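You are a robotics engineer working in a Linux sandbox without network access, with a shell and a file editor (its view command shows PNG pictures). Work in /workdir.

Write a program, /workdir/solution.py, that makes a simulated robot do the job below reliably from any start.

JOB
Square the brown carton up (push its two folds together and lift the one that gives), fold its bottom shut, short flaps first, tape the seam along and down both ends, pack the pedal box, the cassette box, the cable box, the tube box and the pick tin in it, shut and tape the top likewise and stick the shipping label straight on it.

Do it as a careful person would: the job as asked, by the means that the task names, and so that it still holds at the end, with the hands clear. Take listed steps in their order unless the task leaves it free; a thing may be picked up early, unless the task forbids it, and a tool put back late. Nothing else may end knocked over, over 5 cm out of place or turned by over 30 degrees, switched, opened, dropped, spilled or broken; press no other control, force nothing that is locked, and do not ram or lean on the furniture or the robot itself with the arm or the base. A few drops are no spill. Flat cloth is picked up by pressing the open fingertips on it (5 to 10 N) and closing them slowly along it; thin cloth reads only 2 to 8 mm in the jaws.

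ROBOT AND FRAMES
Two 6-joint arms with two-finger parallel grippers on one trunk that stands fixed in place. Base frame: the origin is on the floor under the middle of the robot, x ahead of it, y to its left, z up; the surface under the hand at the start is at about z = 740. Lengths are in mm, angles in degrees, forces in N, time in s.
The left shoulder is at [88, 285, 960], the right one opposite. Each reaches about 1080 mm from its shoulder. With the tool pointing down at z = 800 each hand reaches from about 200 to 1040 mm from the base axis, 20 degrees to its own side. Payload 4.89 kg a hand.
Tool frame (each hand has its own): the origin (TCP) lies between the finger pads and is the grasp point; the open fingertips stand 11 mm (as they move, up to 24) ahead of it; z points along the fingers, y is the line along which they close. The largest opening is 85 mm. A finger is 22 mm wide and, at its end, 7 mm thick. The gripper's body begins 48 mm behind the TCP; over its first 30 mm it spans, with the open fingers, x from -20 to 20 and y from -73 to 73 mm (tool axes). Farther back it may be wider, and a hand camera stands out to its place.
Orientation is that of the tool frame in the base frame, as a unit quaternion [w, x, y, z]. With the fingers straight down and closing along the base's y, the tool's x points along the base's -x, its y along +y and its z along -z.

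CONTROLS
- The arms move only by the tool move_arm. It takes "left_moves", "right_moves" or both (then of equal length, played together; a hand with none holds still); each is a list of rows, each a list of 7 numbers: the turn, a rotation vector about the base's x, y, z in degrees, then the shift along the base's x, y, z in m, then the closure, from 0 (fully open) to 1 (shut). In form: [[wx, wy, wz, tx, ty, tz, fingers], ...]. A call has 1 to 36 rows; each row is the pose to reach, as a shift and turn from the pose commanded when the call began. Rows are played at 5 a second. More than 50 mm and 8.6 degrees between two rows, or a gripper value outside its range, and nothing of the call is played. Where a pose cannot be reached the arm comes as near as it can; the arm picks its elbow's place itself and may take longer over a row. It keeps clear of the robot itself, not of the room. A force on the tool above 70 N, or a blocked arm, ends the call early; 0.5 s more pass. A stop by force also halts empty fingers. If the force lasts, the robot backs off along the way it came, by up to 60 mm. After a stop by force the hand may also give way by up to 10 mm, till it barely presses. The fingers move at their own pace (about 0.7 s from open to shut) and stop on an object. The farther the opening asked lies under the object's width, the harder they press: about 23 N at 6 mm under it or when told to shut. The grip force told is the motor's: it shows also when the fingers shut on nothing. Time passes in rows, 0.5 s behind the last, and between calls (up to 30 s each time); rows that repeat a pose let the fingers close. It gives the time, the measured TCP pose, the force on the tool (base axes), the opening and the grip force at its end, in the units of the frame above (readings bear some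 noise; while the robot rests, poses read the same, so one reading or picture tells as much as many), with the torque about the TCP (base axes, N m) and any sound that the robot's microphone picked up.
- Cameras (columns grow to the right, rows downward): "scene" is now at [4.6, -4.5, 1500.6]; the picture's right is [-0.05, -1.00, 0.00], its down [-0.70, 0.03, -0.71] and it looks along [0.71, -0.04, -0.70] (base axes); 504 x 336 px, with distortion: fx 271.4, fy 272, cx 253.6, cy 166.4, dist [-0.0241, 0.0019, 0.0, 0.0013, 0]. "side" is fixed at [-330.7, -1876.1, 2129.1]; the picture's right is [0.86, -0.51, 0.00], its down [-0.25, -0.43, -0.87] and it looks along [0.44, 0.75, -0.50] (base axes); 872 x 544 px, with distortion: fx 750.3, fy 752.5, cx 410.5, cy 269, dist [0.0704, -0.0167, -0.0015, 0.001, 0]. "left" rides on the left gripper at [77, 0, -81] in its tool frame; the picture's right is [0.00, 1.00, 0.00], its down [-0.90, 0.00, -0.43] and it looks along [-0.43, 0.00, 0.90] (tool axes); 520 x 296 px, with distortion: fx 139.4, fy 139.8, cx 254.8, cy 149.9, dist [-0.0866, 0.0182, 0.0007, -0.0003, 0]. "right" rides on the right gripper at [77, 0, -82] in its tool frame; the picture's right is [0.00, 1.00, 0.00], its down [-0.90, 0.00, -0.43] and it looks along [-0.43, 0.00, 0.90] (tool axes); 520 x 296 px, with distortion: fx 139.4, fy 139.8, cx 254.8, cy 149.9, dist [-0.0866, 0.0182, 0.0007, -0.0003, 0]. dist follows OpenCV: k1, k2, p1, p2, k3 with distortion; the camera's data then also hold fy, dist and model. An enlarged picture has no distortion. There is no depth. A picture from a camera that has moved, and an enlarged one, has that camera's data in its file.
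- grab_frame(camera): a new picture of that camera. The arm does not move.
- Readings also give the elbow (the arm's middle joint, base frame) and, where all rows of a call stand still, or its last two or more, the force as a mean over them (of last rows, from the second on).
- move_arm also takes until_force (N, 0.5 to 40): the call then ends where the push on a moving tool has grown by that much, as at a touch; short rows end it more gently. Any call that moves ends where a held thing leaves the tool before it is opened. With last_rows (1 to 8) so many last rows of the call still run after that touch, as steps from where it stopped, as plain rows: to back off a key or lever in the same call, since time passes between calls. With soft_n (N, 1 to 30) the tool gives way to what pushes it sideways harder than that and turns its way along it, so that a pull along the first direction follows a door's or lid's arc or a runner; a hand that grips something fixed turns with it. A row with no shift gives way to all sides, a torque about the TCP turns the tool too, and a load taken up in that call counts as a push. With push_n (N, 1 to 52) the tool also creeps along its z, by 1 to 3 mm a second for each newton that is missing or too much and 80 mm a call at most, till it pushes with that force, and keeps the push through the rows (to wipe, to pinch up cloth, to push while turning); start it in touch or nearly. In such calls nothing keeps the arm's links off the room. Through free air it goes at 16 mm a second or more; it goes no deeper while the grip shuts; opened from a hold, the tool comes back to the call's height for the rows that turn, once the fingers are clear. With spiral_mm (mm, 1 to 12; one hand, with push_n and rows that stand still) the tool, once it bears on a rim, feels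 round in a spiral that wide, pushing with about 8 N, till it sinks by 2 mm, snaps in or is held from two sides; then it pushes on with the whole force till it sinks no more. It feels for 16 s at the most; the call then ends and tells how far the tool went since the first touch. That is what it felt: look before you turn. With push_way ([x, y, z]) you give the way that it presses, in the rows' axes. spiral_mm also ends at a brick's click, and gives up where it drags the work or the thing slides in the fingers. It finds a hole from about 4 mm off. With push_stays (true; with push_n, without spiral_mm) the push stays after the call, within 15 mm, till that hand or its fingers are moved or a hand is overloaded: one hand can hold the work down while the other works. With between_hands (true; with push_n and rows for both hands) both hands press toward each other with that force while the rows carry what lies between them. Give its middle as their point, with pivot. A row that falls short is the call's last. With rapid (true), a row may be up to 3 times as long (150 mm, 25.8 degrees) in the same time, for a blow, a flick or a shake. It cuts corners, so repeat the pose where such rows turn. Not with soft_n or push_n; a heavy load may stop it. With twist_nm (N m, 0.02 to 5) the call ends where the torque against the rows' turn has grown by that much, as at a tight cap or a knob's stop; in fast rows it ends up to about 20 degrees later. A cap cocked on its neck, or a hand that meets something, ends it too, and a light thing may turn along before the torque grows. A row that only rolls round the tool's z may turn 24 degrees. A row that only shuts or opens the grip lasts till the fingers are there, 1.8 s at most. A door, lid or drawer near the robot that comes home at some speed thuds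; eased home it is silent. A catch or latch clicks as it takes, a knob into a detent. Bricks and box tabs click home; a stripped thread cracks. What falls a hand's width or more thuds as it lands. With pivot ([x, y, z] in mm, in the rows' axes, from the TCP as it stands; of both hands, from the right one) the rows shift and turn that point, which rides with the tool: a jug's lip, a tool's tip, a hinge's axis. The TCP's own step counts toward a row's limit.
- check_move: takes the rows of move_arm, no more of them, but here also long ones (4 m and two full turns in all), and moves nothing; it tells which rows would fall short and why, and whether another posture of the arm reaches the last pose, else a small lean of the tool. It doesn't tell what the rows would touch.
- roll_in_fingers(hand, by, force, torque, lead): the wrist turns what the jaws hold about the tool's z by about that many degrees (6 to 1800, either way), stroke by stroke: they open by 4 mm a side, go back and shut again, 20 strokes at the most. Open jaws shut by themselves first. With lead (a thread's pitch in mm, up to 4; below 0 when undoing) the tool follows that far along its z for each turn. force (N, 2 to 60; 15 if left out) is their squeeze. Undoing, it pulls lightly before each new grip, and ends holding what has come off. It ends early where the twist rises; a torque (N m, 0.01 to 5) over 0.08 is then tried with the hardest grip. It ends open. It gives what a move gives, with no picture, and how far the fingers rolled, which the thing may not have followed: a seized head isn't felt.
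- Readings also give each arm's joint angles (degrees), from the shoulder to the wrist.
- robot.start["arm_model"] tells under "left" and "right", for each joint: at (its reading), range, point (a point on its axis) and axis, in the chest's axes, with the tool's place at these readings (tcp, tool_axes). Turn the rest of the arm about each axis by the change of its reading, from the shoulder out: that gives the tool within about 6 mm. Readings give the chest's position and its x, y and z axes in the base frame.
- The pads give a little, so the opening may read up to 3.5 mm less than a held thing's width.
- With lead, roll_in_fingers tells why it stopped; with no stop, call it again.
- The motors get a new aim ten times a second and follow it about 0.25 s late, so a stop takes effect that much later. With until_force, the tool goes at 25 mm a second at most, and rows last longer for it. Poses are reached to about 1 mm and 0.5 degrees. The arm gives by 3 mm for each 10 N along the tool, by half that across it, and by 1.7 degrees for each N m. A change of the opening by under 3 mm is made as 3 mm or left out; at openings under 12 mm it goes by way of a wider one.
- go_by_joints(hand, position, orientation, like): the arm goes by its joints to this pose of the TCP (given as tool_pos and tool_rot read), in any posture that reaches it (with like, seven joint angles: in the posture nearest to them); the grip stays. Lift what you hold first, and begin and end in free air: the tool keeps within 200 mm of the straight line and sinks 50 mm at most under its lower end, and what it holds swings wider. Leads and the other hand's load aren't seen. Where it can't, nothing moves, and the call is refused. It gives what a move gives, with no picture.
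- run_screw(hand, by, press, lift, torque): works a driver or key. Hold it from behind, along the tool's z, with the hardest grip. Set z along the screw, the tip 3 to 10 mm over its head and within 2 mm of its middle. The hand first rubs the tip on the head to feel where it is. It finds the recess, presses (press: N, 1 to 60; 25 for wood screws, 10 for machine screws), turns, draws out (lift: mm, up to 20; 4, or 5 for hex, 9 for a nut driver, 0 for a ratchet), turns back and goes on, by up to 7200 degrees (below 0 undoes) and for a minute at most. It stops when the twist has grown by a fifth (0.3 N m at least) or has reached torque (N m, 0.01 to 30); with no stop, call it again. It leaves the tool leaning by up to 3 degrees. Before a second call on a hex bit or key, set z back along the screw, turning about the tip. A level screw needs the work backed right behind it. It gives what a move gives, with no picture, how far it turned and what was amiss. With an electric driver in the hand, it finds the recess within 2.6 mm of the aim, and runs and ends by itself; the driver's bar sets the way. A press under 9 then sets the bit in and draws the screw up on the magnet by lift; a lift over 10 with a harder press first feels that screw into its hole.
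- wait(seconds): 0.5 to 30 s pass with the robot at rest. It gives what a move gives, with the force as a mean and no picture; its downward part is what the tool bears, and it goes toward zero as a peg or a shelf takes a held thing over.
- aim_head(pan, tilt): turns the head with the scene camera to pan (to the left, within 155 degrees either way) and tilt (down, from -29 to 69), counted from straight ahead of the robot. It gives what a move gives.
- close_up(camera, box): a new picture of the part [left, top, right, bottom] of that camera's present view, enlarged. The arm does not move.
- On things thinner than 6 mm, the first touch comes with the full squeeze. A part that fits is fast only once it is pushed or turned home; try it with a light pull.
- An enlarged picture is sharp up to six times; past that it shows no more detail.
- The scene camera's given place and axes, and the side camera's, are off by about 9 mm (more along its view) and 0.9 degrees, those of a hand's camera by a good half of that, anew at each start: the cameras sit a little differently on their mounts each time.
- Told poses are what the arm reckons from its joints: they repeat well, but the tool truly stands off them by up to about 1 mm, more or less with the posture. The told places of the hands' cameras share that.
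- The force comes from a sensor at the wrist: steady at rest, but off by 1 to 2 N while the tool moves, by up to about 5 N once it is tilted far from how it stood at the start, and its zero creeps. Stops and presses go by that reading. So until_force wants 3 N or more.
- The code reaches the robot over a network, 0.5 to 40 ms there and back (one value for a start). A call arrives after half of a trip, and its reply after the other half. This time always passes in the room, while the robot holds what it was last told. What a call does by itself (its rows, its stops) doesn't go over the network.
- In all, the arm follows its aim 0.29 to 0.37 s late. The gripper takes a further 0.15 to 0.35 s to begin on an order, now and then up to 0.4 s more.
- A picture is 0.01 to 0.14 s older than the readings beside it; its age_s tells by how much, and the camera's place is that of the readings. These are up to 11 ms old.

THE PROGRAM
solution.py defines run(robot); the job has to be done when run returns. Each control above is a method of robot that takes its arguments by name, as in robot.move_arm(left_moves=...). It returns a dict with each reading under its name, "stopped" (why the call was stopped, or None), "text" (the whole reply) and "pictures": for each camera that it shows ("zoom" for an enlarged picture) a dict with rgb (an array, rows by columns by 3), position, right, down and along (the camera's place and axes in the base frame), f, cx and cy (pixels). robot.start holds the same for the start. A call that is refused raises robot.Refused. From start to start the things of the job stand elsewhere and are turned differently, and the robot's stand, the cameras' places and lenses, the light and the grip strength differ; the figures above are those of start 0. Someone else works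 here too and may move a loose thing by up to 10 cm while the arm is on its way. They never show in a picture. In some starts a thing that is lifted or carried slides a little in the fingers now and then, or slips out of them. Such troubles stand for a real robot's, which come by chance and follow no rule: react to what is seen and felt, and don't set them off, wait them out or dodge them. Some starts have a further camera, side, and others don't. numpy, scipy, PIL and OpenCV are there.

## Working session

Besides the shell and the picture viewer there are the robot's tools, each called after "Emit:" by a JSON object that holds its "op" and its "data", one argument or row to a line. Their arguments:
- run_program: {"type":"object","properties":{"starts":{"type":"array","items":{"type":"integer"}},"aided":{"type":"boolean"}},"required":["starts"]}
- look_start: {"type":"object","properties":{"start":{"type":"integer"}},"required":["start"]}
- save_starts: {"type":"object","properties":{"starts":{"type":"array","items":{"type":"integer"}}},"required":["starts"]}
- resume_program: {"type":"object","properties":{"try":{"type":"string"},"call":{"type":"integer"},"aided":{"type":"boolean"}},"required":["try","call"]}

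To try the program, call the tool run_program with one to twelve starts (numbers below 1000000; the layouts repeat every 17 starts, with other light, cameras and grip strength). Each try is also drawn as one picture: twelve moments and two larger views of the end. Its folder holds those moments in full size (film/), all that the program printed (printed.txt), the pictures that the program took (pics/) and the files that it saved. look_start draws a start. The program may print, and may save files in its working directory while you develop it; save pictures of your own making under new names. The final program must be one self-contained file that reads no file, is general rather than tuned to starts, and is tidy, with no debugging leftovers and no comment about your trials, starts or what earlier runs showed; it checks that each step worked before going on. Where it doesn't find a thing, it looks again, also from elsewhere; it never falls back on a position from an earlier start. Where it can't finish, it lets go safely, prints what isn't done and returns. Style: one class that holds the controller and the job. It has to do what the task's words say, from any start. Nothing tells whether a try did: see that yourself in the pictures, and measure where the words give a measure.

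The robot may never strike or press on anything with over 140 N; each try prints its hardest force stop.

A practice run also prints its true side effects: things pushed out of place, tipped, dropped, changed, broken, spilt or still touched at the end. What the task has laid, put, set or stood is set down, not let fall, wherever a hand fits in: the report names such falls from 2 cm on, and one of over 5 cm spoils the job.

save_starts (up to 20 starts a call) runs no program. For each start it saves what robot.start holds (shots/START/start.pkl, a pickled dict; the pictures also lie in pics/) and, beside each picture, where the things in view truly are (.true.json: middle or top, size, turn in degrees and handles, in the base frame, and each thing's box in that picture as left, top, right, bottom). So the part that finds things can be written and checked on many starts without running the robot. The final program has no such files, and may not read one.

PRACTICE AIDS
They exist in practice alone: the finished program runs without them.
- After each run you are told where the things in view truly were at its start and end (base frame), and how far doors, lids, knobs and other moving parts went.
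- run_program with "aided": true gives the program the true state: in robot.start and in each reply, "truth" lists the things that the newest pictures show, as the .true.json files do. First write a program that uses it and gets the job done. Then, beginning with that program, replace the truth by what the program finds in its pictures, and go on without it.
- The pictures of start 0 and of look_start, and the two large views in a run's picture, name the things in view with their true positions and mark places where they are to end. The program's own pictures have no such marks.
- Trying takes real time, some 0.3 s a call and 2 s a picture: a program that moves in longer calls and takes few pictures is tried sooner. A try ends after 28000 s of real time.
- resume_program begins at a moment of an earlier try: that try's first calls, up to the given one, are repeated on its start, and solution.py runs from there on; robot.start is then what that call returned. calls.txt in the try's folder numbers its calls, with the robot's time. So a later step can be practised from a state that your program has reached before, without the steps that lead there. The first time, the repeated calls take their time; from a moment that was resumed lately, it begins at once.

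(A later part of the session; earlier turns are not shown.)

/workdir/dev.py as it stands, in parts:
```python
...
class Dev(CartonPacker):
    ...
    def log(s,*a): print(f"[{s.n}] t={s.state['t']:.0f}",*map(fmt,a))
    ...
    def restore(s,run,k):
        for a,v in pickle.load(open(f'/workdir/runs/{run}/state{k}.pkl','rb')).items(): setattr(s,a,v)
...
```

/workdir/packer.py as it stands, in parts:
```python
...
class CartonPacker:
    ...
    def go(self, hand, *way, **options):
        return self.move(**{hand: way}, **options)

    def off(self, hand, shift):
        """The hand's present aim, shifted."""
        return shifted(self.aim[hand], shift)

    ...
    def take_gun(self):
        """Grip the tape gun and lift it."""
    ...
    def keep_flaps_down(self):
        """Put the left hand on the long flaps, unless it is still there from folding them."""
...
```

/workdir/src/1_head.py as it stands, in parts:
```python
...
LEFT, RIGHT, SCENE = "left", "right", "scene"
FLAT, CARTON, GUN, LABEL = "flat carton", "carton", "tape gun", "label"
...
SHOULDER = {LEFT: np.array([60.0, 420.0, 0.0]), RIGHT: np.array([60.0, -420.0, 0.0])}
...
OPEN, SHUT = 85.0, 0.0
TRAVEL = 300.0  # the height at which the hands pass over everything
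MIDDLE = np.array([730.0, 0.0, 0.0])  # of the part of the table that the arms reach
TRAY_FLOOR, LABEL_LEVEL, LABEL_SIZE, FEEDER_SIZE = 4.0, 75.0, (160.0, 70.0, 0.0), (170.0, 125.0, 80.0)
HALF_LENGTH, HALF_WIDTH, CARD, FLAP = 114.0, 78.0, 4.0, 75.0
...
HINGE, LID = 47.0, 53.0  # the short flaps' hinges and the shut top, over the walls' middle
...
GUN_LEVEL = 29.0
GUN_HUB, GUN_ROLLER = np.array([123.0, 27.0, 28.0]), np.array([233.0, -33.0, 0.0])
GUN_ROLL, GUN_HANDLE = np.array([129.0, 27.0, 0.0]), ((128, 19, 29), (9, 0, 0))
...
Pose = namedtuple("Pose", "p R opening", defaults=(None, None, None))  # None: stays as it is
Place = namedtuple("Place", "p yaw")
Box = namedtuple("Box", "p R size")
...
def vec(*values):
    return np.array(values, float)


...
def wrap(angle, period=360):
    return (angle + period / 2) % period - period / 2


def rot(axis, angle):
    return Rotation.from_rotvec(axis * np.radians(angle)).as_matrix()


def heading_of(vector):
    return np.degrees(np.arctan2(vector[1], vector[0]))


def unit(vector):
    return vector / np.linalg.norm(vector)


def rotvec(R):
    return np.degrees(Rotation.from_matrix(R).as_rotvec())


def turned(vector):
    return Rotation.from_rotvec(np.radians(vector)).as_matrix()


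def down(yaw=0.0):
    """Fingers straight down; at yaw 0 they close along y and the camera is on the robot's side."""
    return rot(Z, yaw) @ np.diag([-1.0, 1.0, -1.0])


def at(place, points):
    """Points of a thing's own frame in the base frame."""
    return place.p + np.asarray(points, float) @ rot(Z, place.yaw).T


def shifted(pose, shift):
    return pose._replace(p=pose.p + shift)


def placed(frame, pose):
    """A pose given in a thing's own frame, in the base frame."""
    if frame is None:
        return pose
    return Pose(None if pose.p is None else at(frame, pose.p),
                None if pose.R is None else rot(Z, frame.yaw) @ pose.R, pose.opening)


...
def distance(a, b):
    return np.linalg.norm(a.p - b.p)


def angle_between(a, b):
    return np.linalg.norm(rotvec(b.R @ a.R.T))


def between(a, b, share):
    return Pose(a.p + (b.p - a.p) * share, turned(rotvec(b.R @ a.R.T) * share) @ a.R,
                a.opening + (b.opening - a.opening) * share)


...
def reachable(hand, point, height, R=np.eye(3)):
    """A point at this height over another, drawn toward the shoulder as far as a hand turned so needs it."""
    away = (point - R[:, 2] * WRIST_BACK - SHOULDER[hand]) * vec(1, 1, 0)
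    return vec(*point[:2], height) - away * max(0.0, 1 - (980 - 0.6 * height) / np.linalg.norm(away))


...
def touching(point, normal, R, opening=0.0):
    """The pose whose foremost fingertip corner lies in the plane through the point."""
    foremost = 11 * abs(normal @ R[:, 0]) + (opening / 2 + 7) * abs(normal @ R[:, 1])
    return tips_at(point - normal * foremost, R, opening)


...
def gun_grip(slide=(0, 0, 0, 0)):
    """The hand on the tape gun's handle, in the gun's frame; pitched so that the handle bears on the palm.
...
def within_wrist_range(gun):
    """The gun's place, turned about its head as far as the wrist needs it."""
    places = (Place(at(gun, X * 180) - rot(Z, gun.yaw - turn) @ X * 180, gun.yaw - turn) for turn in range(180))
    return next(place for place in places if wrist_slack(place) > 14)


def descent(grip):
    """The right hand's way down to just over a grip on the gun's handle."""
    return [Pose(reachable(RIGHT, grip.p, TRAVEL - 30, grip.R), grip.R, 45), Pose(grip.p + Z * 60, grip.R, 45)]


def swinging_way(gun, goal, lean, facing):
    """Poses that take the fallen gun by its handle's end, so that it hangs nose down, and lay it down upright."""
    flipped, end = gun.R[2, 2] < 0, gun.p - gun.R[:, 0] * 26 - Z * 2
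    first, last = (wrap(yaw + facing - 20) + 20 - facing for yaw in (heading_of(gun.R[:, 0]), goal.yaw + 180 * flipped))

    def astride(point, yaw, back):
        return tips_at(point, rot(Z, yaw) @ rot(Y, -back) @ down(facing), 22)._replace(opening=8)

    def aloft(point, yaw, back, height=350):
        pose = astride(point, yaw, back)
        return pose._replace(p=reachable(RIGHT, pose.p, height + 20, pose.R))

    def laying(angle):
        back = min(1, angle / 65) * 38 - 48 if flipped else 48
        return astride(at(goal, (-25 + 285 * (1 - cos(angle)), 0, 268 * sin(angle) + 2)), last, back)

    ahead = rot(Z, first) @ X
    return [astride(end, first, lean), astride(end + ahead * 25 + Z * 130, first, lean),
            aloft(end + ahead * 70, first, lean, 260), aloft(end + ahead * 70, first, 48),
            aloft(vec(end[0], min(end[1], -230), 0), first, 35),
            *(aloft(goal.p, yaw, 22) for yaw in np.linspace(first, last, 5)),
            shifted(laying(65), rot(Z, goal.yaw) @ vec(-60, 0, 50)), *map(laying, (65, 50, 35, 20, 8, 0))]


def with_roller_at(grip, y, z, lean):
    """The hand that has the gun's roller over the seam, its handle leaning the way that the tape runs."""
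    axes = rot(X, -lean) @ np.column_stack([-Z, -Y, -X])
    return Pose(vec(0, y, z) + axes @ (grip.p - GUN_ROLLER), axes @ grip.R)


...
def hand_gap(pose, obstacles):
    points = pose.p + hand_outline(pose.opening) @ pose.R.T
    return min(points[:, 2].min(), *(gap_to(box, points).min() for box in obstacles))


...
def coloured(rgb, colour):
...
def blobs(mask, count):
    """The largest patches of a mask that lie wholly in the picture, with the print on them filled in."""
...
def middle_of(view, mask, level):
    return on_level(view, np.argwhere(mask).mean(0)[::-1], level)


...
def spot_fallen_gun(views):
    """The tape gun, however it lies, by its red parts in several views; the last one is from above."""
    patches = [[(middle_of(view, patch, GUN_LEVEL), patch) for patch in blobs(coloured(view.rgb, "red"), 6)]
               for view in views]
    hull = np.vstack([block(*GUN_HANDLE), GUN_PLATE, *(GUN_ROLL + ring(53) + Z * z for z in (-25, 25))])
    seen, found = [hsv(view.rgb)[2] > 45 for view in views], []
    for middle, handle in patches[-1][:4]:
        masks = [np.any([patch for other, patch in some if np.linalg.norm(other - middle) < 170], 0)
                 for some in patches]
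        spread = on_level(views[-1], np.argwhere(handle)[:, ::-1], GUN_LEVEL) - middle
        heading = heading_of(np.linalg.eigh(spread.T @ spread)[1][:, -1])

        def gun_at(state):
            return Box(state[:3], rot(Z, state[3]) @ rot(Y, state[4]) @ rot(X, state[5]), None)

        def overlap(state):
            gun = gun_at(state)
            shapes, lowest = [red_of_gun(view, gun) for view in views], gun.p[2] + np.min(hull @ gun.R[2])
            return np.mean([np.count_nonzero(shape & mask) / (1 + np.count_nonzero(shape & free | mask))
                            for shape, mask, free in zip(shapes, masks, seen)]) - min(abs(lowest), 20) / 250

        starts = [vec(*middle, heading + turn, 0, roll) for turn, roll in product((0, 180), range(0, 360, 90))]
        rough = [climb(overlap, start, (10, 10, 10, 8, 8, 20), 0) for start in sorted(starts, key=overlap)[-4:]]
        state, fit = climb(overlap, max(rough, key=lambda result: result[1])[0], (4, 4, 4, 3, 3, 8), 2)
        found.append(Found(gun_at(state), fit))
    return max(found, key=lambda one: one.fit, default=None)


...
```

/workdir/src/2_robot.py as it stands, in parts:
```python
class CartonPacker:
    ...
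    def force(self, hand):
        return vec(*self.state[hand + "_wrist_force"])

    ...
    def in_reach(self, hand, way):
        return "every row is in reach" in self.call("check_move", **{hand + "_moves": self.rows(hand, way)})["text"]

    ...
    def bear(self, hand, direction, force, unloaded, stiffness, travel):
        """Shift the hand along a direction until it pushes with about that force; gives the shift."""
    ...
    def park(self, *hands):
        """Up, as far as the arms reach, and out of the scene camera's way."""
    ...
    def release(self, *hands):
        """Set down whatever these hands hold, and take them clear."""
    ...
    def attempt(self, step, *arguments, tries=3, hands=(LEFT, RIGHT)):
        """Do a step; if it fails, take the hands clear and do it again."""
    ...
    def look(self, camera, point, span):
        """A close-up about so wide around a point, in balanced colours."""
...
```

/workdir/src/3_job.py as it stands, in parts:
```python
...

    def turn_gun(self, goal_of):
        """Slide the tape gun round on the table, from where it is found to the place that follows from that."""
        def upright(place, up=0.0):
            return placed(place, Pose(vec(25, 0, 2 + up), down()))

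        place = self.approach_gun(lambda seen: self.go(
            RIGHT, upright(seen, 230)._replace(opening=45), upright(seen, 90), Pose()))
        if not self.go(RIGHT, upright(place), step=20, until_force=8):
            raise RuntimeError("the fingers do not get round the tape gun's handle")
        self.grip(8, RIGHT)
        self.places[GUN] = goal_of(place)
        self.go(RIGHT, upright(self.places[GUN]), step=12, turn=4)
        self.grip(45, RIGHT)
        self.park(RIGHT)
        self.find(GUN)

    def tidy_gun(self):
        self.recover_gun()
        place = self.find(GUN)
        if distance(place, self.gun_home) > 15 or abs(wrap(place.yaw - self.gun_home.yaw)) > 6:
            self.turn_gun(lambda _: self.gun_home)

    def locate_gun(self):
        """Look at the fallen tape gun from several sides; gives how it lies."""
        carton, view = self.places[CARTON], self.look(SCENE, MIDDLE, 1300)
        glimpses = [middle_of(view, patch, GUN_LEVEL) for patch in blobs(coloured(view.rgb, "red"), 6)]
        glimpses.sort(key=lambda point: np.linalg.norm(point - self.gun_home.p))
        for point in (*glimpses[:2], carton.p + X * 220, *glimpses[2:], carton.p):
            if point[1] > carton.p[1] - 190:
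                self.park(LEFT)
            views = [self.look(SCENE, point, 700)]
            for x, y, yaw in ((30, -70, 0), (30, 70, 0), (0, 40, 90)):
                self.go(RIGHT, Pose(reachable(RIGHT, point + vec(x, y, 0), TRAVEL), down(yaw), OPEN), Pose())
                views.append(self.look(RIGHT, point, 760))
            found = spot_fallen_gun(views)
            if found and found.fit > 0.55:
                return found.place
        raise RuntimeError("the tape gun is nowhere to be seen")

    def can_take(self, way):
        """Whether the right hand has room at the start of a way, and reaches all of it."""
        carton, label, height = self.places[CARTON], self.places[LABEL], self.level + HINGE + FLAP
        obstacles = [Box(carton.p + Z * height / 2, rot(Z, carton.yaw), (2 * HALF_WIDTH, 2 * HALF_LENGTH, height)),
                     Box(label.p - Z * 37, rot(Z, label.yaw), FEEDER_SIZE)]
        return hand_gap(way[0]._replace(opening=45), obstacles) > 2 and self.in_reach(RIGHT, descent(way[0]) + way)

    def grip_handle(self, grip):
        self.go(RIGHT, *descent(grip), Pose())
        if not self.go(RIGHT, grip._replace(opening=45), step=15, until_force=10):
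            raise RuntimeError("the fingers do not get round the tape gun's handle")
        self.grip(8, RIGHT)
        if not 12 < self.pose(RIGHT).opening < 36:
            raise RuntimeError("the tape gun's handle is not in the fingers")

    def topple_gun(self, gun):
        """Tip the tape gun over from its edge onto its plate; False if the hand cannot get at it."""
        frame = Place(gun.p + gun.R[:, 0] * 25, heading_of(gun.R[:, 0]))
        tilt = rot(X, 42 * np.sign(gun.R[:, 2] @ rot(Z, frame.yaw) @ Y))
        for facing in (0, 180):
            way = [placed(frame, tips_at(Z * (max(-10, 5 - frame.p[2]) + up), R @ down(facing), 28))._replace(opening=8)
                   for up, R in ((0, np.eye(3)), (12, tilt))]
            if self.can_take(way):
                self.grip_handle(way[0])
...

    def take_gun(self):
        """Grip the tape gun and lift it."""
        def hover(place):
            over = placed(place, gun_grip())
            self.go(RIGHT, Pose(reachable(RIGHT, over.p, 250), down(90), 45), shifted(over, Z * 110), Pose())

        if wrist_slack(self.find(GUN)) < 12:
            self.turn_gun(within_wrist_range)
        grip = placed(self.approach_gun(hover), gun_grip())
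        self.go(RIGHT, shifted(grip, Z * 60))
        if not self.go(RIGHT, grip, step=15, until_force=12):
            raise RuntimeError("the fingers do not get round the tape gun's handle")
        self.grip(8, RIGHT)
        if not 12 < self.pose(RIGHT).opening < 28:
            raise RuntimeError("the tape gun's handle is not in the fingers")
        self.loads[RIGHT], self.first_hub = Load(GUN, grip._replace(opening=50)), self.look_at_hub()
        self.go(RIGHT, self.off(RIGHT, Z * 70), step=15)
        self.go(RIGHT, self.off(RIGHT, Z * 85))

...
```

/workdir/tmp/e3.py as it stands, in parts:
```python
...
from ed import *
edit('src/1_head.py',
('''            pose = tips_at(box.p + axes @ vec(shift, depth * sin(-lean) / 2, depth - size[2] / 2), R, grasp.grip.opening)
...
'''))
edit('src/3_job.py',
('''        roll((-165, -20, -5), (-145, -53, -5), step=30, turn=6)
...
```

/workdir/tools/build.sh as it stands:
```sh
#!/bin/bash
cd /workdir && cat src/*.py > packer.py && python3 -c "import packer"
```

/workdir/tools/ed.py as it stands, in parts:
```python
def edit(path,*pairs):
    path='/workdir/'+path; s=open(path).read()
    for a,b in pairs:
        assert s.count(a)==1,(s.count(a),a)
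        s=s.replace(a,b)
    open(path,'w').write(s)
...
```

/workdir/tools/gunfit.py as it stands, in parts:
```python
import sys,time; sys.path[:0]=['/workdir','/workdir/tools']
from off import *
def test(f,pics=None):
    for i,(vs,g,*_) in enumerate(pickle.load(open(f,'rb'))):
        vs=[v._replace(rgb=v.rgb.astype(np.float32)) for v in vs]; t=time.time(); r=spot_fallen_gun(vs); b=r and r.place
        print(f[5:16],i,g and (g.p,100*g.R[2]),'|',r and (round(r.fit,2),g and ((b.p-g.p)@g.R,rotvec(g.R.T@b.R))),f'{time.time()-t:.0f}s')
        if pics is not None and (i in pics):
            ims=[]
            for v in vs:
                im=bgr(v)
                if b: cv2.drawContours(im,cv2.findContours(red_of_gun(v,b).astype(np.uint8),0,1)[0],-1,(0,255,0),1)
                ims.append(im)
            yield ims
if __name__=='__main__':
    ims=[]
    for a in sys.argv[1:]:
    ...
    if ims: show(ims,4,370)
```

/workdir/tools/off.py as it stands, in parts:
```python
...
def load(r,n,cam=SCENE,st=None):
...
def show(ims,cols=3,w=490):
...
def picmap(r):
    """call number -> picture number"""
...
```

```bash
cd /workdir && python3 - <<'E'
from tools.ed import *
edit('src/1_head.py',("gun.p - gun.R[:, 0] * 26 - Z * 2","gun.p - gun.R[:, 0] * 26 - Z * 4"))
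E
sh tools/build.sh
cat > tmp/gundev.py <<'E'
import sys,glob; sys.path.insert(0,'/workdir')
from dev import *
class G(Dev):
    data=[]
    def true_pose(s):
        t=s.T.get('red tape gun')
        if not t: return None
        p=vec(*t['handles'][0])-Z*s.table; c=vec(*t['centre'])-Z*s.table-p
        def f(v):
            R=turned(v); return [*(R@vec(91,16,0)-c), np.degrees(np.arccos(np.clip(R[2,2],-1,1)))-t['tilt'], wrap(heading_of(R[:,0])-t['yaw'])]
        r=min((least_squares(f,rotvec(rot(Z,t['yaw'])@rot(X,a))) for a in (10,80,170,-80,-10,-170)),key=lambda r:r.cost)
        return Box(p,turned(r.x),None)
    def locate_gun(s):
        s.T.pop('red tape gun',0); real=packer.spot_fallen_gun
        def spy(views):
            f=real(views); g=s.true_pose()
            s.data.append(([v._replace(rgb=v.rgb.clip(0,255).astype(np.uint8)) for v in views],g)); pickle.dump(s.data,open('gun.pkl','wb'))
            b=f and f.place
            s.log('lies',len(s.data)-1,*([f.fit,b.p.round(),round(heading_of(b.R[:,0])),(100*b.R[2]).round()] if f else []),*(['err',((b.p-g.p)@g.R).round(),rotvec(g.R.T@b.R).round()] if f and g else []))
            return f
        packer.spot_fallen_gun=spy
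        try: return super().locate_gun()
        finally: packer.spot_fallen_gun=real
    def grip_handle(s,grip):
        s.log('grip slant',np.degrees(np.arccos(-grip.R[2,2]))); super().grip_handle(grip)
    def drag_gun(s,gun): s.log('drag'); super().drag_gun(gun)
    def find_state(s,pattern,k):
        for f in glob.glob(f'/workdir/runs/{pattern}/state{k}.pkl'):
            st=pickle.load(open(f,'rb'))
            if abs(st['aim'][LEFT].p[:2]-s.pose(LEFT).p[:2]).max()<2.5 and abs(st['aim'][RIGHT].p[:2]-s.pose(RIGHT).p[:2]).max()<5:
                s.restore(f.split('/')[3],k); print('state',f); return int(f.split('/')[3].split('start')[1])
    def drop(s,phase,back=False):
        c,top,grip=s.places[CARTON],s.height,gun_grip(); s.take_gun(); a=s.aim[RIGHT]
        pose=lambda y,z,l: placed(c,with_roller_at(grip,y,top+z,l))._replace(opening=8)
        rest=s.loads[RIGHT].rest._replace(opening=8)
        if back:
            s.park(LEFT); s.go(RIGHT,pose(-185,0,-5),pose(-185,90,-5),pose(-20,90,0),pose(150,90,34),pose(150,-48,40),step=30,turn=6); a=s.aim[RIGHT]; b=shifted(a,Z*np.clip(400-a.p[2],0,130))
            keys=[b,b._replace(p=reachable(RIGHT,rest.p,330)),shifted(rest,Z*160),shifted(rest,Z*60)]; step,turn=45,8; s.go(RIGHT,shifted(b,Z*60))
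        else: keys=[shifted(rest,Z*60),a,pose(-185,0,-5)]; step,turn=30,6; s.go(RIGHT,keys[0])
        way=[keys[0]]
        for u,v in zip(keys,keys[1:]):
            n=int(max(distance(u,v)/step,angle_between(u,v)/turn))+1; way+=[between(u,v,(i+1)/n) for i in range(n)]
        k=max(1,int(phase*len(way))); s.loads.pop(RIGHT); s.log('DROP',phase,back,way[min(k,len(way)-1)].p.round())
        way=[w._replace(opening=50 if i>=k-1 else 8) for i,w in enumerate(way[:k+3])]
        s.go(RIGHT,*way,Pose(),Pose()); s.fallen.add(GUN); s.release(RIGHT)
    def trial(s,drops):
        for d in drops:
            try:
                s.keep_flaps_down(); s.drop(*d); s.attempt(s.recover_gun,hands=[RIGHT]); s.log('OK',s.places[GUN],'home',s.gun_home)
            except Exception: s.log('FAILED',traceback.format_exc()[-300:]); return
E
cat > solution.py <<'E'
import sys; sys.path[:0]=['/workdir','/workdir/tmp']
from gundev import *
def run(robot):
    s=G(robot); k=s.find_state('072_*',2); s.gun_home=None
    s.trial({45:[(.35,),(.5,),(.65,),(.8,)],46:[(.45,),(.7,1),(.55,1),(.95,)]}[k])
E
for k in 43 45 46 47 49 50; do grep "DONE 2" runs/072_start$k/notes.txt; done
```

```text
[123] t=161 DONE 2 fold the bottom shut real 217 (wall 88.9)
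[138] t=190 DONE 2 fold the bottom shut real 266 (wall 88.8)
[135] t=184 DONE 2 fold the bottom shut real 256 (wall 88.4)
[124] t=165 DONE 2 fold the bottom shut real 233 (wall 88.8)
[122] t=156 DONE 2 fold the bottom shut real 216 (wall 88.3)
[122] t=157 DONE 2 fold the bottom shut real 219 (wall 87.6)
```

Emit:
{"op": "resume_program", "data": {
  "try": "072_start45",
  "call": 138,
  "aided": true
}}

```text
start 45: the program ran to its end; ended at 976 s after 605 calls; force stops 0; side effects: none; picture: runs/084_start45/film.png
truly, at the start (base frame, mm): pedal box middle [713.0, 258.0, 764.0], turned 94.0 degrees; brown carton inside top [720.0, -25.0, 818.0], turned -62.0 degrees; cassette box middle [803.0, 259.0, 780.0], turned 89.0 degrees; cable box middle [898.0, 250.0, 759.0], turned 95.0 degrees; tube box middle [742.0, 370.0, 762.0], turned 179.0 degrees; pick tin middle [882.0, 364.0, 755.0], turned -175.0 degrees; shipping label middle [916.0, -549.0, 815.0], turned -75.0 degrees; brown carton back bottom flap middle [751.0, -179.0, 751.0], turned to 0.0 degrees (shut 90.0, open 0.0); white order tray middle [808.0, 299.0, 746.0], turned 91.0 degrees; brown carton front bottom flap middle [681.0, -46.0, 742.0], turned to 0.0 degrees (shut 90.0, open 0.0); brown carton left bottom flap middle [668.0, -13.0, 748.0], turned to 0.0 degrees (shut 90.0, open 0.0); brown carton back wall middle [830.0, -137.0, 751.0], turned to 178.0 degrees (shut 90.0, open 0.0); red tape gun middle [791.0, -371.0, 769.0], turned 3.0 degrees; brown carton left wall middle [743.0, 27.0, 748.0], turned to 2.0 degrees (shut 90.0, open 0.0)
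truly, at the end (base frame, mm): brown carton middle [667.0, -88.0, 866.0], turned -41.0 degrees; pedal box middle [713.0, 258.0, 764.0], turned 94.0 degrees; brown carton inside top [717.0, -30.0, 911.0], turned -41.0 degrees; cassette box middle [803.0, 259.0, 780.0], turned 89.0 degrees; cable box middle [898.0, 250.0, 759.0], turned 95.0 degrees; tube box middle [742.0, 370.0, 762.0], turned 179.0 degrees; pick tin middle [882.0, 364.0, 755.0], turned -175.0 degrees; shipping label middle [916.0, -549.0, 815.0], turned -75.0 degrees; label feeder middle [919.0, -549.0, 777.0], turned -75.0 degrees
truly, parts that move: brown carton back bottom flap turns from 90 (shut) to 0 (open) degrees: 0 at the start, 0 to 90.3 on the way, 52.2 at the end; brown carton front bottom flap turns from 90 (shut) to 0 (open) degrees: 0 at the start, 0 to 90.3 on the way, 52.2 at the end; brown carton left bottom flap turns from 90 (shut) to 0 (open) degrees: 0 at the start, 0 to 90 on the way, 87.8 at the end; brown carton back wall turns from 90 (shut) to 0 (open) degrees: 178 at the start, 91 to 178 on the way, 91 at the end; brown carton left wall turns from 90 (shut) to 0 (open) degrees: 2 at the start, 2 to 89 on the way, 89 at the end; brown carton right bottom flap turns from 90 (shut) to 0 (open) degrees: 89.8 at the start, 87.8 to 90 on the way, 87.8 at the end; brown carton right wall turns from 90 (shut) to 0 (open) degrees: 88.8 at the start, 88.7 to 89 on the way, 89 at the end; brown carton left top flap turns from 90 (shut) to 0 (open) degrees: 0 at the start, 0 to 0 on the way, 0 at the end
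es 0 0.89 [ 692. -296.   30.] -16 [  0.   3. 100.]
[49] t=268 OK (700,-388,2.9) home (700,-390,2.6)
[69] t=302 DROP 0.50 False [ 813. -270.  263.]
[86] t=326 lies 1 0.56 [ 950. -114.   44.] -123 [ 29. -95. -13.] err [ 9. -9. -4.] [-9.  2.  4.]
[88] t=326 drag
[106] t=350 lies 2 0.56 [ 977. -112.   43.] -119 [ 28. -96.  -0.] err [ 9. -8. -3.] [ 0. -1.  4.]
[108] t=350 drag
[128] t=377 lies 3 0.64 [747. 364.  34.] -170 [37. 86. 35.]
[130] t=377 drag
[150] t=404 lies 4 0.63 [748. 366.  33.] -171 [37. 87. 32.]
[152] t=404 drag
[172] t=431 lies 5 0.63 [750. 365.  31.] -170 [37. 86. 35.]
[174] t=431 drag
[194] t=459 lies 6 0.64 [748. 363.  34.] -170 [39. 86. 35.]
[196] t=459 drag
[216] t=486 lies 7 0.64 [746. 363.  34.] -170 [39. 86. 35.]
[218] t=486 drag
[238] t=513 lies 8 0.63 [747. 364.  33.] -169 [37. 87. 32.]
[240] t=513 drag
Trying again: the tape gun cannot be set right.
[263] t=544 lies 9 0.62 [751. 365.  31.] -170 [33. 89. 32.]
[265] t=544 drag
[285] t=572 lies 10 0.62 [751. 367.  29.] -169 [36. 88. 32.]
[287] t=572 drag
[307] t=599 lies 11 0.65 [747. 365.  33.] -169 [37. 87. 32.]
[309] t=599 drag
[329] t=626 lies 12 0.62 [747. 364.  31.] -171 [33. 89. 32.]
[331] t=626 drag
[351] t=654 lies 13 0.64 [748. 363.  34.] -169 [39. 86. 35.]
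[353] t=654 drag
[373] t=681 lies 14 0.64 [749. 364.  33.] -170 [36. 86. 35.]
[375] t=681 drag
[395] t=709 lies 15 0.62 [751. 365.  31.] -170 [34. 88. 32.]
[397] t=709 drag
[417] t=736 lies 16 0.64 [747. 363.  33.] -169 [37. 87. 32.]
[419] t=736 drag
Trying again: the tape gun cannot be set right.
[442] t=768 lies 17 0.63 [751. 366.  31.] -170 [35. 88. 32.]
[444] t=768 drag
[464] t=795 lies 18 0.63 [749. 367.  33.] -170 [37. 87. 32.]
[466] t=795 drag
[486] t=822 lies 19 0.64 [747. 363.  34.] -169 [39. 86. 35.]
[488] t=822 drag
[508] t=849 lies 20 0.64 [748. 364.  34.] -171 [37. 85. 38.]
[510] t=849 drag
[530] t=877 lies 21 0.64 [746. 365.  34.] -170 [39. 87. 32.]
[532] t=877 drag
[552] t=904 lies 22 0.63 [749. 365.  31.] -169 [37. 87. 32.]
[554] t=904 drag
[574] t=932 lies 23 0.64 [747. 364.  34.] -169 [39. 86. 35.]
[576] t=932 drag
[596] t=959 lies 24 0.64 [749. 365.  33.] -171 [37. 85. 38.]
[598] t=959 drag
[605] t=976 FAILED                      ~~~~~~~~~^^^^^^^^^^^^^^^^^^^^^^^^^^^^^
  File "/workdir/packer.py", line 1060, in attempt
    return step(*arguments)
  File "/workdir/packer.py", line 1637, in recover_gun
    raise RuntimeError("the tape gun cannot be set right")
RuntimeError: the tape gun cannot be set right
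```

```bash
cd /workdir && head -8 runs/084_start45/printed.txt; python3 - <<'E'
import sys; sys.path[:0]=['.','tools']
from gunfit import *
D=pickle.load(open('runs/084_start45/gun.pkl','rb'))[:4]; pickle.dump(D,open('runs/084_start45/gun.pkl','wb'))
print([d[1] and (d[1].p,d[1].R[2]) for d in D])
E
python3 tools/gunfit.py 084:1,2,3 | cut -c1-200
```

```text
state /workdir/runs/072_start45/state2.pkl
[20] t=225 DROP 0.35 False [ 782. -307.  225.]
[35] t=243 lies 0 0.89 [ 692. -296.   30.] -16 [  0.   3. 100.]
[49] t=268 OK (700,-388,2.9) home (700,-390,2.6)
[69] t=302 DROP 0.50 False [ 813. -270.  263.]
[86] t=326 lies 1 0.56 [ 950. -114.   44.] -123 [ 29. -95. -13.] err [ 9. -9. -4.] [-9.  2.  4.]
[88] t=326 drag
[106] t=350 lies 2 0.56 [ 977. -112.   43.] -119 [ 28. -96.  -0.] err [ 9. -8. -3.] [ 0. -1.  4.]
[None, (array([ 956. , -111. ,   32.2]), array([ 0.3, -0.9, -0. ])), (array([ 983. , -109. ,   32.2]), array([ 0.3, -0.9, -0. ])), None]
084_start45 0 None | (np.float64(0.89), None) 1s
084_start45 1 (array([ 956. , -111. ,   32.2]), array([ 34.5, -93.8,  -0.2])) | (np.float64(0.57), (array([ 6.5, -7. , -2.5]), array([-3.9, -0.2,  2.7]))) 1s
084_start45 2 (array([ 983. , -109. ,   32.2]), array([ 34.6, -93.8,  -0. ])) | (np.float64(0.6), (array([ 5.9, -4. , -1.7]), array([-3.9, -0.2,  1.3]))) 1s
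084_start45 3 None | (np.float64(0.64), None) 0s
```

View /workdir/tmp/m.png

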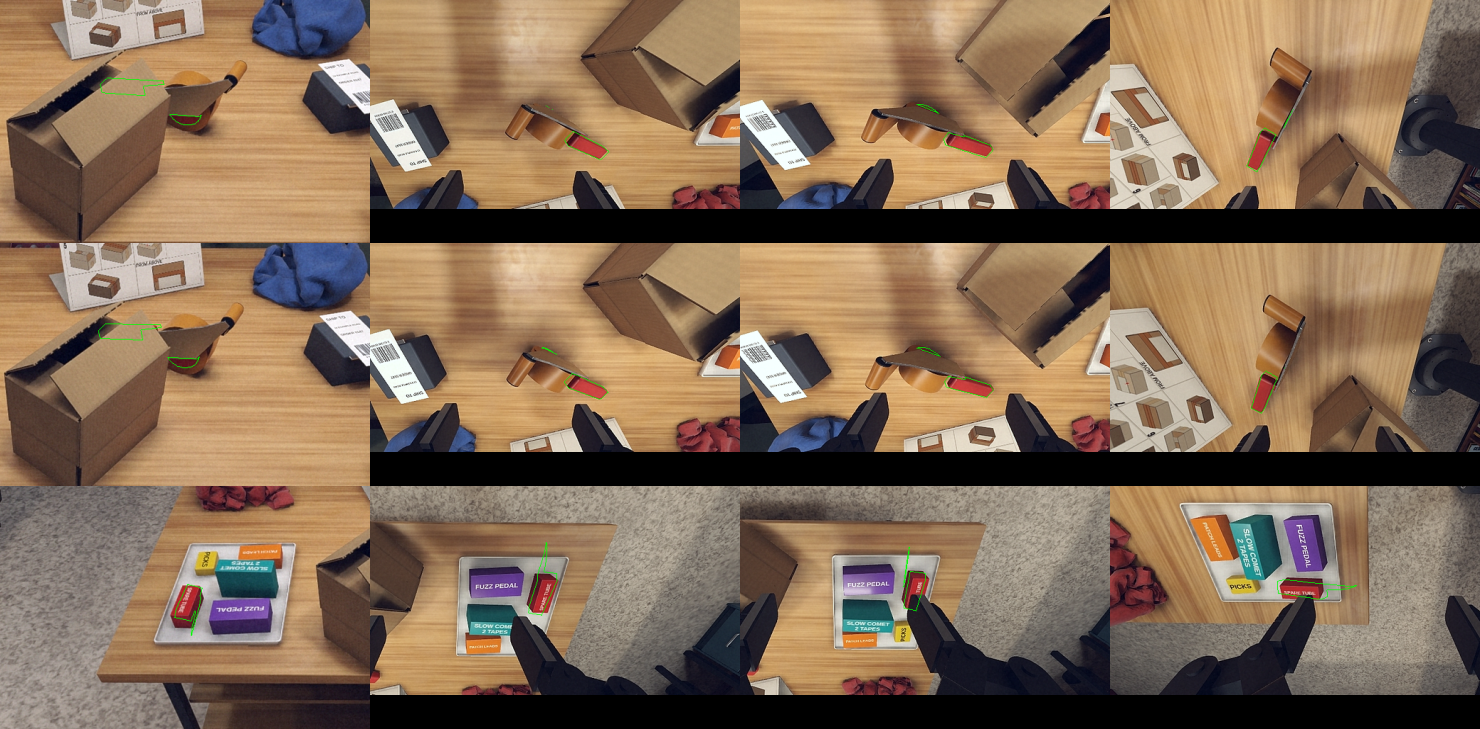

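```bash
cd /workdir; ls runs/084_start45/film | head -20; python3 - <<'E'
import sys; sys.path[:0]=['.','tools']
from off import *
fs=sorted(glob.glob('runs/084_start45/pics/*.png')); print(len(fs)); pm=picmap('084'); 
ks=[k for k in sorted(pm) if 138+108<k<138+128]; print([(k,pm[k]) for k in ks])
show([cv2.imread(glob.glob(f'runs/084_start45/pics/{pm[k]:03d}_*.png')[0]) for k in ks[:2]],2,600)
E
```

```text
00_190s.png
01_229s.png
02_258s.png
03_306s.png
04_366s.png
05_431s.png
06_482s.png
07_567s.png
08_666s.png
09_784s.png
10_872s.png
11_976s.png
216
[(254, 294), (257, 297), (259, 299), (260, 300), (262, 302), (263, 303), (265, 305)]
```

View /workdir/tmp/m.png

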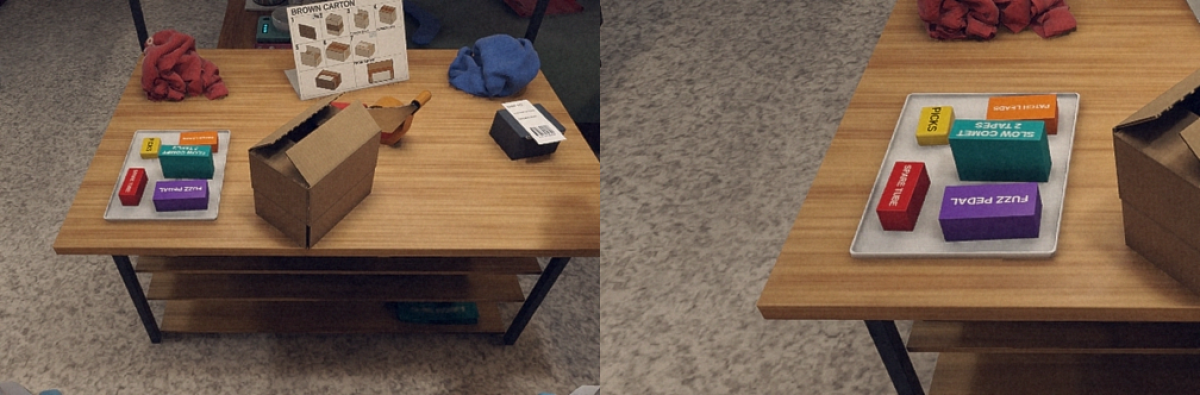

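```bash
cd /workdir && python3 - <<'E'
from tools.ed import *
edit('src/1_head.py',
("""            return np.mean([np.count_nonzero(shape & mask) / (1 + np.count_nonzero(shape & free | mask))
                            for shape, mask, free in zip(shapes, masks, seen)]) - min(abs(lowest), 20) / 250
""","""            shares = sorted(np.count_nonzero(shape & mask) / (1 + np.count_nonzero(shape & free | mask))
                            for shape, mask, free in zip(shapes, masks, seen))
            return np.average(shares, weights=(0.3, 1, 1, 1)) - min(abs(lowest), 20) / 250
"""),
("by its red parts in several views; the last one is from above.","by its red parts in four views; the last one is from above, any may be hidden."),
("""            aloft(end + ahead * 70, first, lean, 260), aloft(end + ahead * 70, first, 48),
            aloft(vec(end[0], min(end[1], -230), 0), first, 35),
""","""            aloft(end + ahead * 70, first, lean, 250), aloft(vec(end[0], min(end[1], -250), 0), first, lean),
            aloft(goal.p, first, 48),
"""),
("def swinging_way(",'''def poking(point):
    """The right hand's shut fingers on a point, leaning away from the arm as far as it needs to reach there."""
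    outward = (point - SHOULDER[RIGHT]) * vec(1, 1, 0)
    lean = np.interp(np.linalg.norm(outward), (800, 1050), (0, 45))
    return touching(point, -Z, rot(Z, heading_of(outward)) @ rot(Y, -lean) @ down())


def swinging_way('''))
between('src/3_job.py',"    def locate_gun(self):","    def take_gun(self):",'''    def locate_gun(self):
        """Look at the fallen tape gun from several sides; gives how it lies."""
        carton, view = self.places[CARTON], self.look(SCENE, MIDDLE, 1300)
        glimpses = sorted((middle_of(view, patch, GUN_LEVEL) for patch in blobs(coloured(view.rgb, "red"), 6)),
                          key=lambda point: np.linalg.norm(point - self.gun_home.p))
        glimpses = [point for point in glimpses if point[0] < 1100 and point[1] < carton.p[1] + 170]
        for point in (*glimpses[:2], carton.p + vec(240, -60, 0), self.gun_home.p, carton.p):
            if point[1] > carton.p[1] - 190:
                self.park(LEFT)
            views = [self.look(SCENE, point, 700)]
            for x, y, yaw in ((30, -70, 0), (30, 70, 0), (0, 40, 90)):
                R = rot(Y, -np.interp(point[0], (750, 1000), (0, 30))) @ down(yaw)
                self.go(RIGHT, Pose(reachable(RIGHT, point + vec(x, y, 0), TRAVEL, R), R, OPEN), Pose())
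                views.append(self.look(RIGHT, point, 760))
            found = spot_fallen_gun(views)
            if found and found.fit > 0.55 and found.place.p[1] < carton.p[1] + 200:
                return found.place
        raise RuntimeError("the tape gun is nowhere to be seen")

    def come_over(self, pose, height):
        """Take the right hand over everything, and down to some height over a pose."""
        self.go(RIGHT, pose._replace(p=reachable(RIGHT, pose.p, TRAVEL - 30, pose.R)), shifted(pose, Z * height), Pose())

    def topple_gun(self, gun):
        """Push the tape gun over from its edge onto its plate."""
        across = unit(gun.R[:, 2] * vec(1, 1, 0))
        pose = poking(gun.p + gun.R @ GUN_ROLL + across * 55 + Z * 28)
        self.come_over(pose, 70)
        self.go(RIGHT, pose, step=15, until_force=6)
        self.go(RIGHT, self.off(RIGHT, -across * 85), step=15, until_force=12)
        self.go(RIGHT, self.off(RIGHT, Z * 70))

    def drag_gun(self, gun):
        """Draw the tape gun a little toward its place and away from the carton, with a fingertip on its roll."""
        roll = gun.p + gun.R @ GUN_ROLL
        home, away = (at(self.gun_home, GUN_ROLL) - roll) * vec(1, 1, 0), (roll - self.places[CARTON].p) * vec(1, 1, 0)
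        way, pose = unit(unit(home) + 220 * away / (away @ away)) * 90, poking(roll + Z * 28)
        self.come_over(pose, 40)
        unloaded = self.force(RIGHT)
        self.go(RIGHT, shifted(pose, -Z * 15), step=8, until_force=4)
        self.bear(RIGHT, -Z, 12, unloaded, 2.0, 8)
        self.go(RIGHT, self.off(RIGHT, way), self.off(RIGHT, way + Z * 60), step=10)

    def swing_gun(self, gun):
        """Lift the tape gun and lay it down upright where it belongs; False if the hand cannot get at it."""
        carton, label, height = self.places[CARTON], self.places[LABEL], self.level + HINGE + FLAP
        obstacles = [Box(carton.p + Z * height / 2, rot(Z, carton.yaw), (2 * HALF_WIDTH, 2 * HALF_LENGTH, height)),
                     Box(label.p - Z * 37, rot(Z, label.yaw), FEEDER_SIZE)]
        for lean, facing in product((48, 24, 0, -24), (0, 180)):
            way = swinging_way(gun, within_wrist_range(self.gun_home), lean, facing)
            grip = way[0]._replace(opening=45)
            if hand_gap(grip, obstacles) > 2 and self.in_reach(RIGHT, [shifted(grip, Z * 60), *way]):
                self.come_over(grip, 60)
                self.grip_handle(grip)
                self.go(RIGHT, *way, step=15, turn=6)
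                self.grip(45, RIGHT)
                return self.go(RIGHT, self.off(RIGHT, Z * 100))
        return False

    def recover_gun(self):
        """If the tape gun has fallen, bring it back to where and how it lay."""
        for _ in range(8):
            if GUN not in self.fallen:
                return
            gun = self.locate_gun()
            place, ends = Place(vec(*gun.p[:2], GUN_LEVEL), heading_of(gun.R[:, 0])), [-X * 55, GUN_ROLLER]
            if gun.R[2, 2] > 0.98 and max(np.linalg.norm(at(place, ends) - at(self.gun_home, ends), axis=1)) < 150:
                self.places[GUN] = place
                self.fallen.remove(GUN)
                self.park(RIGHT)
                self.tidy_gun()
            elif abs(gun.R[2, 1]) > 0.6:
                self.topple_gun(gun)
            elif not self.swing_gun(gun):
                self.drag_gun(gun)
            self.park(RIGHT)
        raise RuntimeError("the tape gun cannot be set right")

''')
between('src/1_head.py',"def descent(grip):","def poking(","")
edit('src/3_job.py',
("""        if not self.go(RIGHT, upright(place), step=20, until_force=8):
            raise RuntimeError("the fingers do not get round the tape gun's handle")
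        self.grip(8, RIGHT)
""","""        self.grip_handle(upright(place))
"""),
("""        if not self.go(RIGHT, grip, step=15, until_force=12):
            raise RuntimeError("the fingers do not get round the tape gun's handle")
        self.grip(8, RIGHT)
        if not 12 < self.pose(RIGHT).opening < 28:
            raise RuntimeError("the tape gun's handle is not in the fingers")
""","""        self.grip_handle(grip)
"""),
("""    def turn_gun(self, goal_of):""","""    def grip_handle(self, grip):
        if not self.go(RIGHT, grip, step=15, until_force=12):
            raise RuntimeError("the fingers do not get round the tape gun's handle")
        self.grip(8, RIGHT)
        if not 12 < self.pose(RIGHT).opening < 28:
            raise RuntimeError("the tape gun's handle is not in the fingers")

    def turn_gun(self, goal_of):"""))
edit('tmp/gundev.py',("s.log('grip slant',np.degrees(np.arccos(-grip.R[2,2]))); super()","(GUN in s.fallen) and s.log('grip slant',np.degrees(np.arccos(-grip.R[2,2]))); super()"),
("s.attempt(s.recover_gun,hands=[RIGHT])","s.attempt(s.recover_gun,tries=2,hands=[RIGHT])"),
("        s.T.pop('red tape gun',0); real","        s.locs=getattr(s,'locs',0)+1\n        if s.locs>7: raise KeyError('enough')\n        s.T.pop('red tape gun',0); real"),
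("s.keep_flaps_down(); s.drop","s.locs=0; s.keep_flaps_down(); s.drop"))
E
sh tools/build.sh; sed -i 's/45:\[(.35,),(.5,),/45:[(.5,),/' solution.py; python3 tools/gunfit.py 083 084 | cut -c1-200
```

```text
083_start45 0 (array([ 684. , -332. ,   29.2]), array([ -0.,   0., 100.])) | (np.float64(0.91), (array([0.4, 1.6, 0.8]), array([ 2. , -0. , -0.4]))) 1s
083_start45 1 (array([ 673. , -302. ,   29.2]), array([  0.,   0., 100.])) | (np.float64(0.9), (array([-1.9,  1. ,  1.8]), array([ 0. ,  0.7, -1.2]))) 1s
083_start45 2 (array([980. , -39. ,  21.2]), array([  6.8,  -1.7, -99.8])) | (np.float64(0.79), (array([-1.9,  4.3, -8. ]), array([ 1.1, -4. , -3.4]))) 1s
084_start45 0 None | (np.float64(0.9), None) 1s
084_start45 1 (array([ 956. , -111. ,   32.2]), array([ 34.5, -93.8,  -0.2])) | (np.float64(0.58), (array([16.8, -4.2, -0.9]), array([  -5.2, -171. ,  -54.9]))) 1s
084_start45 2 (array([ 983. , -109. ,   32.2]), array([ 34.6, -93.8,  -0. ])) | (np.float64(0.69), (array([ 4.3, -4.6, -2.7]), array([-3.7, -0.9,  1.2]))) 1s
084_start45 3 None | (np.float64(0.66), None) 0s
```

Emit:
{"op": "resume_program", "data": {
  "try": "072_start45",
  "call": 138,
  "aided": true
}}

```text
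start 45: the program ran to its end; ended at 674 s after 344 calls; force stops 0; side effects: none; picture: runs/085_start45/film.png
truly, at the start (base frame, mm): pedal box middle [713.0, 258.0, 764.0], turned 94.0 degrees; brown carton inside top [720.0, -25.0, 818.0], turned -62.0 degrees; cassette box middle [803.0, 259.0, 780.0], turned 89.0 degrees; cable box middle [898.0, 250.0, 759.0], turned 95.0 degrees; tube box middle [742.0, 370.0, 762.0], turned 179.0 degrees; pick tin middle [882.0, 364.0, 755.0], turned -175.0 degrees; shipping label middle [916.0, -549.0, 815.0], turned -75.0 degrees; brown carton back bottom flap middle [751.0, -179.0, 751.0], turned to 0.0 degrees (shut 90.0, open 0.0); white order tray middle [808.0, 299.0, 746.0], turned 91.0 degrees; brown carton front bottom flap middle [681.0, -46.0, 742.0], turned to 0.0 degrees (shut 90.0, open 0.0); brown carton left bottom flap middle [668.0, -13.0, 748.0], turned to 0.0 degrees (shut 90.0, open 0.0); brown carton back wall middle [830.0, -137.0, 751.0], turned to 178.0 degrees (shut 90.0, open 0.0); red tape gun middle [791.0, -371.0, 769.0], turned 3.0 degrees; brown carton left wall middle [743.0, 27.0, 748.0], turned to 2.0 degrees (shut 90.0, open 0.0)
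truly, at the end (base frame, mm): brown carton middle [612.0, -28.0, 866.0], turned -24.0 degrees; pedal box middle [713.0, 258.0, 764.0], turned 94.0 degrees; brown carton inside top [643.0, 42.0, 911.0], turned -24.0 degrees; cassette box middle [803.0, 259.0, 780.0], turned 89.0 degrees; cable box middle [898.0, 250.0, 759.0], turned 95.0 degrees; tube box middle [742.0, 370.0, 762.0], turned 179.0 degrees; pick tin middle [882.0, 364.0, 755.0], turned -175.0 degrees; shipping label middle [916.0, -549.0, 815.0], turned -75.0 degrees; label feeder middle [919.0, -549.0, 777.0], turned -75.0 degrees
truly, parts that move: brown carton back bottom flap turns from 90 (shut) to 0 (open) degrees: 0 at the start, 0 to 90.3 on the way, 52.1 at the end; brown carton front bottom flap turns from 90 (shut) to 0 (open) degrees: 0 at the start, 0 to 90.3 on the way, 52.1 at the end; brown carton left bottom flap turns from 90 (shut) to 0 (open) degrees: 0 at the start, 0 to 90 on the way, 87.6 at the end; brown carton back wall turns from 90 (shut) to 0 (open) degrees: 178 at the start, 90.8 to 178 on the way, 90.8 at the end; brown carton left wall turns from 90 (shut) to 0 (open) degrees: 2 at the start, 2 to 89.2 on the way, 89.2 at the end; brown carton right bottom flap turns from 90 (shut) to 0 (open) degrees: 89.8 at the start, 87.6 to 90 on the way, 87.6 at the end; brown carton right wall turns from 90 (shut) to 0 (open) degrees: 88.8 at the start, 88.7 to 89.2 on the way, 89.2 at the end; brown carton left top flap turns from 90 (shut) to 0 (open) degrees: 0 at the start, 0 to 0 on the way, 0 at the end
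state /workdir/runs/072_start45/state2.pkl
[20] t=227 DROP 0.50 False [ 813. -271.  263.]
[21] STOP stopped in row 11 (right hand): the held thing left the tool; the commanded pose is now the measured one
[37] t=247 lies 0 0.90 [ 689. -307.   31.] -28 [  0.   7. 100.]
[51] t=272 OK (702,-388,2.6) home (700,-390,2.6)
[71] t=305 DROP 0.65 False [ 838. -242.  294.]
[72] t=310 heard: thud
[89] t=330 lies 1 0.75 [947. -35.  25.] -133 [19.  3. 98.] err [10. -3. -4.] [  2. -11.   0.]
[98] t=334 grip slant 24.0
[118] t=379 lies 2 0.90 [ 698. -329.   30.] -16 [  0.   3. 100.] err [1. 2. 1.] [ 2. -0. -0.]
[132] t=404 OK (700,-389,2.9) home (700,-390,2.6)
[165] t=464 DROP 0.80 False [ 871. -215.  325.]
[166] t=470 heard: thud
[183] t=490 lies 3 0.76 [1053.  -45.   34.] -127 [ 35. -94.   3.] err [ 0. -2. -2.] [ 2.  1. -0.]
[202] t=520 lies 4 0.65 [1038.  -28.   31.] -151 [ 41. -91.  -0.] err [-5. -1. -2.] [-0.  1. -4.]
[221] t=548 lies 5 0.81 [999.  59.  30.] -157 [  0.   3. 100.] err [ 1. -2.  1.] [ 2. -0. -0.]
[229] t=548 drag
[249] t=576 lies 6 0.88 [1069.    6.   30.] -157 [  0.  -3. 100.] err [ 1. -3.  1.] [-2.  0. -0.]
[257] t=576 drag
[277] t=603 lies 7 0.90 [1060.  -29.   31.] -132 [  0.   3. 100.] err [ 1. -1.  2.] [ 2. -0. -1.]
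[285] t=603 drag
[303] t=630 lies 8 0.84 [1058. -119.   24.] -129 [10.  7. 99.] err [ 6. -1. -5.] [ 4. -6.  0.]
[311] t=630 drag
[329] t=657 lies 9 0.83 [1034. -194.   22.] -129 [14.  3. 99.] err [ 7. -0. -7.] [ 2. -8. -1.]
[337] t=657 drag
[344] t=674 FAILED er.py", line 1059, in attempt
    return step(*arguments)
  File "/workdir/packer.py", line 1623, in recover_gun
    gun = self.locate_gun()
  File "/workdir/tmp/gundev.py", line 15, in locate_gun
    if s.locs>7: raise KeyError('enough')
                 ^^^^^^^^^^^^^^^^^^^^^^^^
KeyError: 'enough'
```

```bash
cd /workdir && rm -f tmp/m.png; python3 - <<'E'
import sys; sys.path[:0]=['.','tools']
from off import *
pm=picmap('085'); calls=[l.split() for l in open('runs/085_start45/calls.txt')]
ks=[]
for n in (89,183,202,221,249,277,303,329):
    k=max(k for k in pm if k<=138+n-11 and 'scene' in ' '.join(calls[k-1]) and 'close_up' in ' '.join(calls[k-1])) if 0 else None
    c=[k for k in sorted(pm) if 138+n-14<k<=138+n]; ks.append(c[0])
print(ks)
show([cv2.imread(glob.glob(f'runs/085_start45/pics/{pm[k]:03d}_*.png')[0])[20:220,120:460] for k in ks],4,370)
E
```

```text
[214, 308, 328, 347, 375, 403, 431, 457]
```

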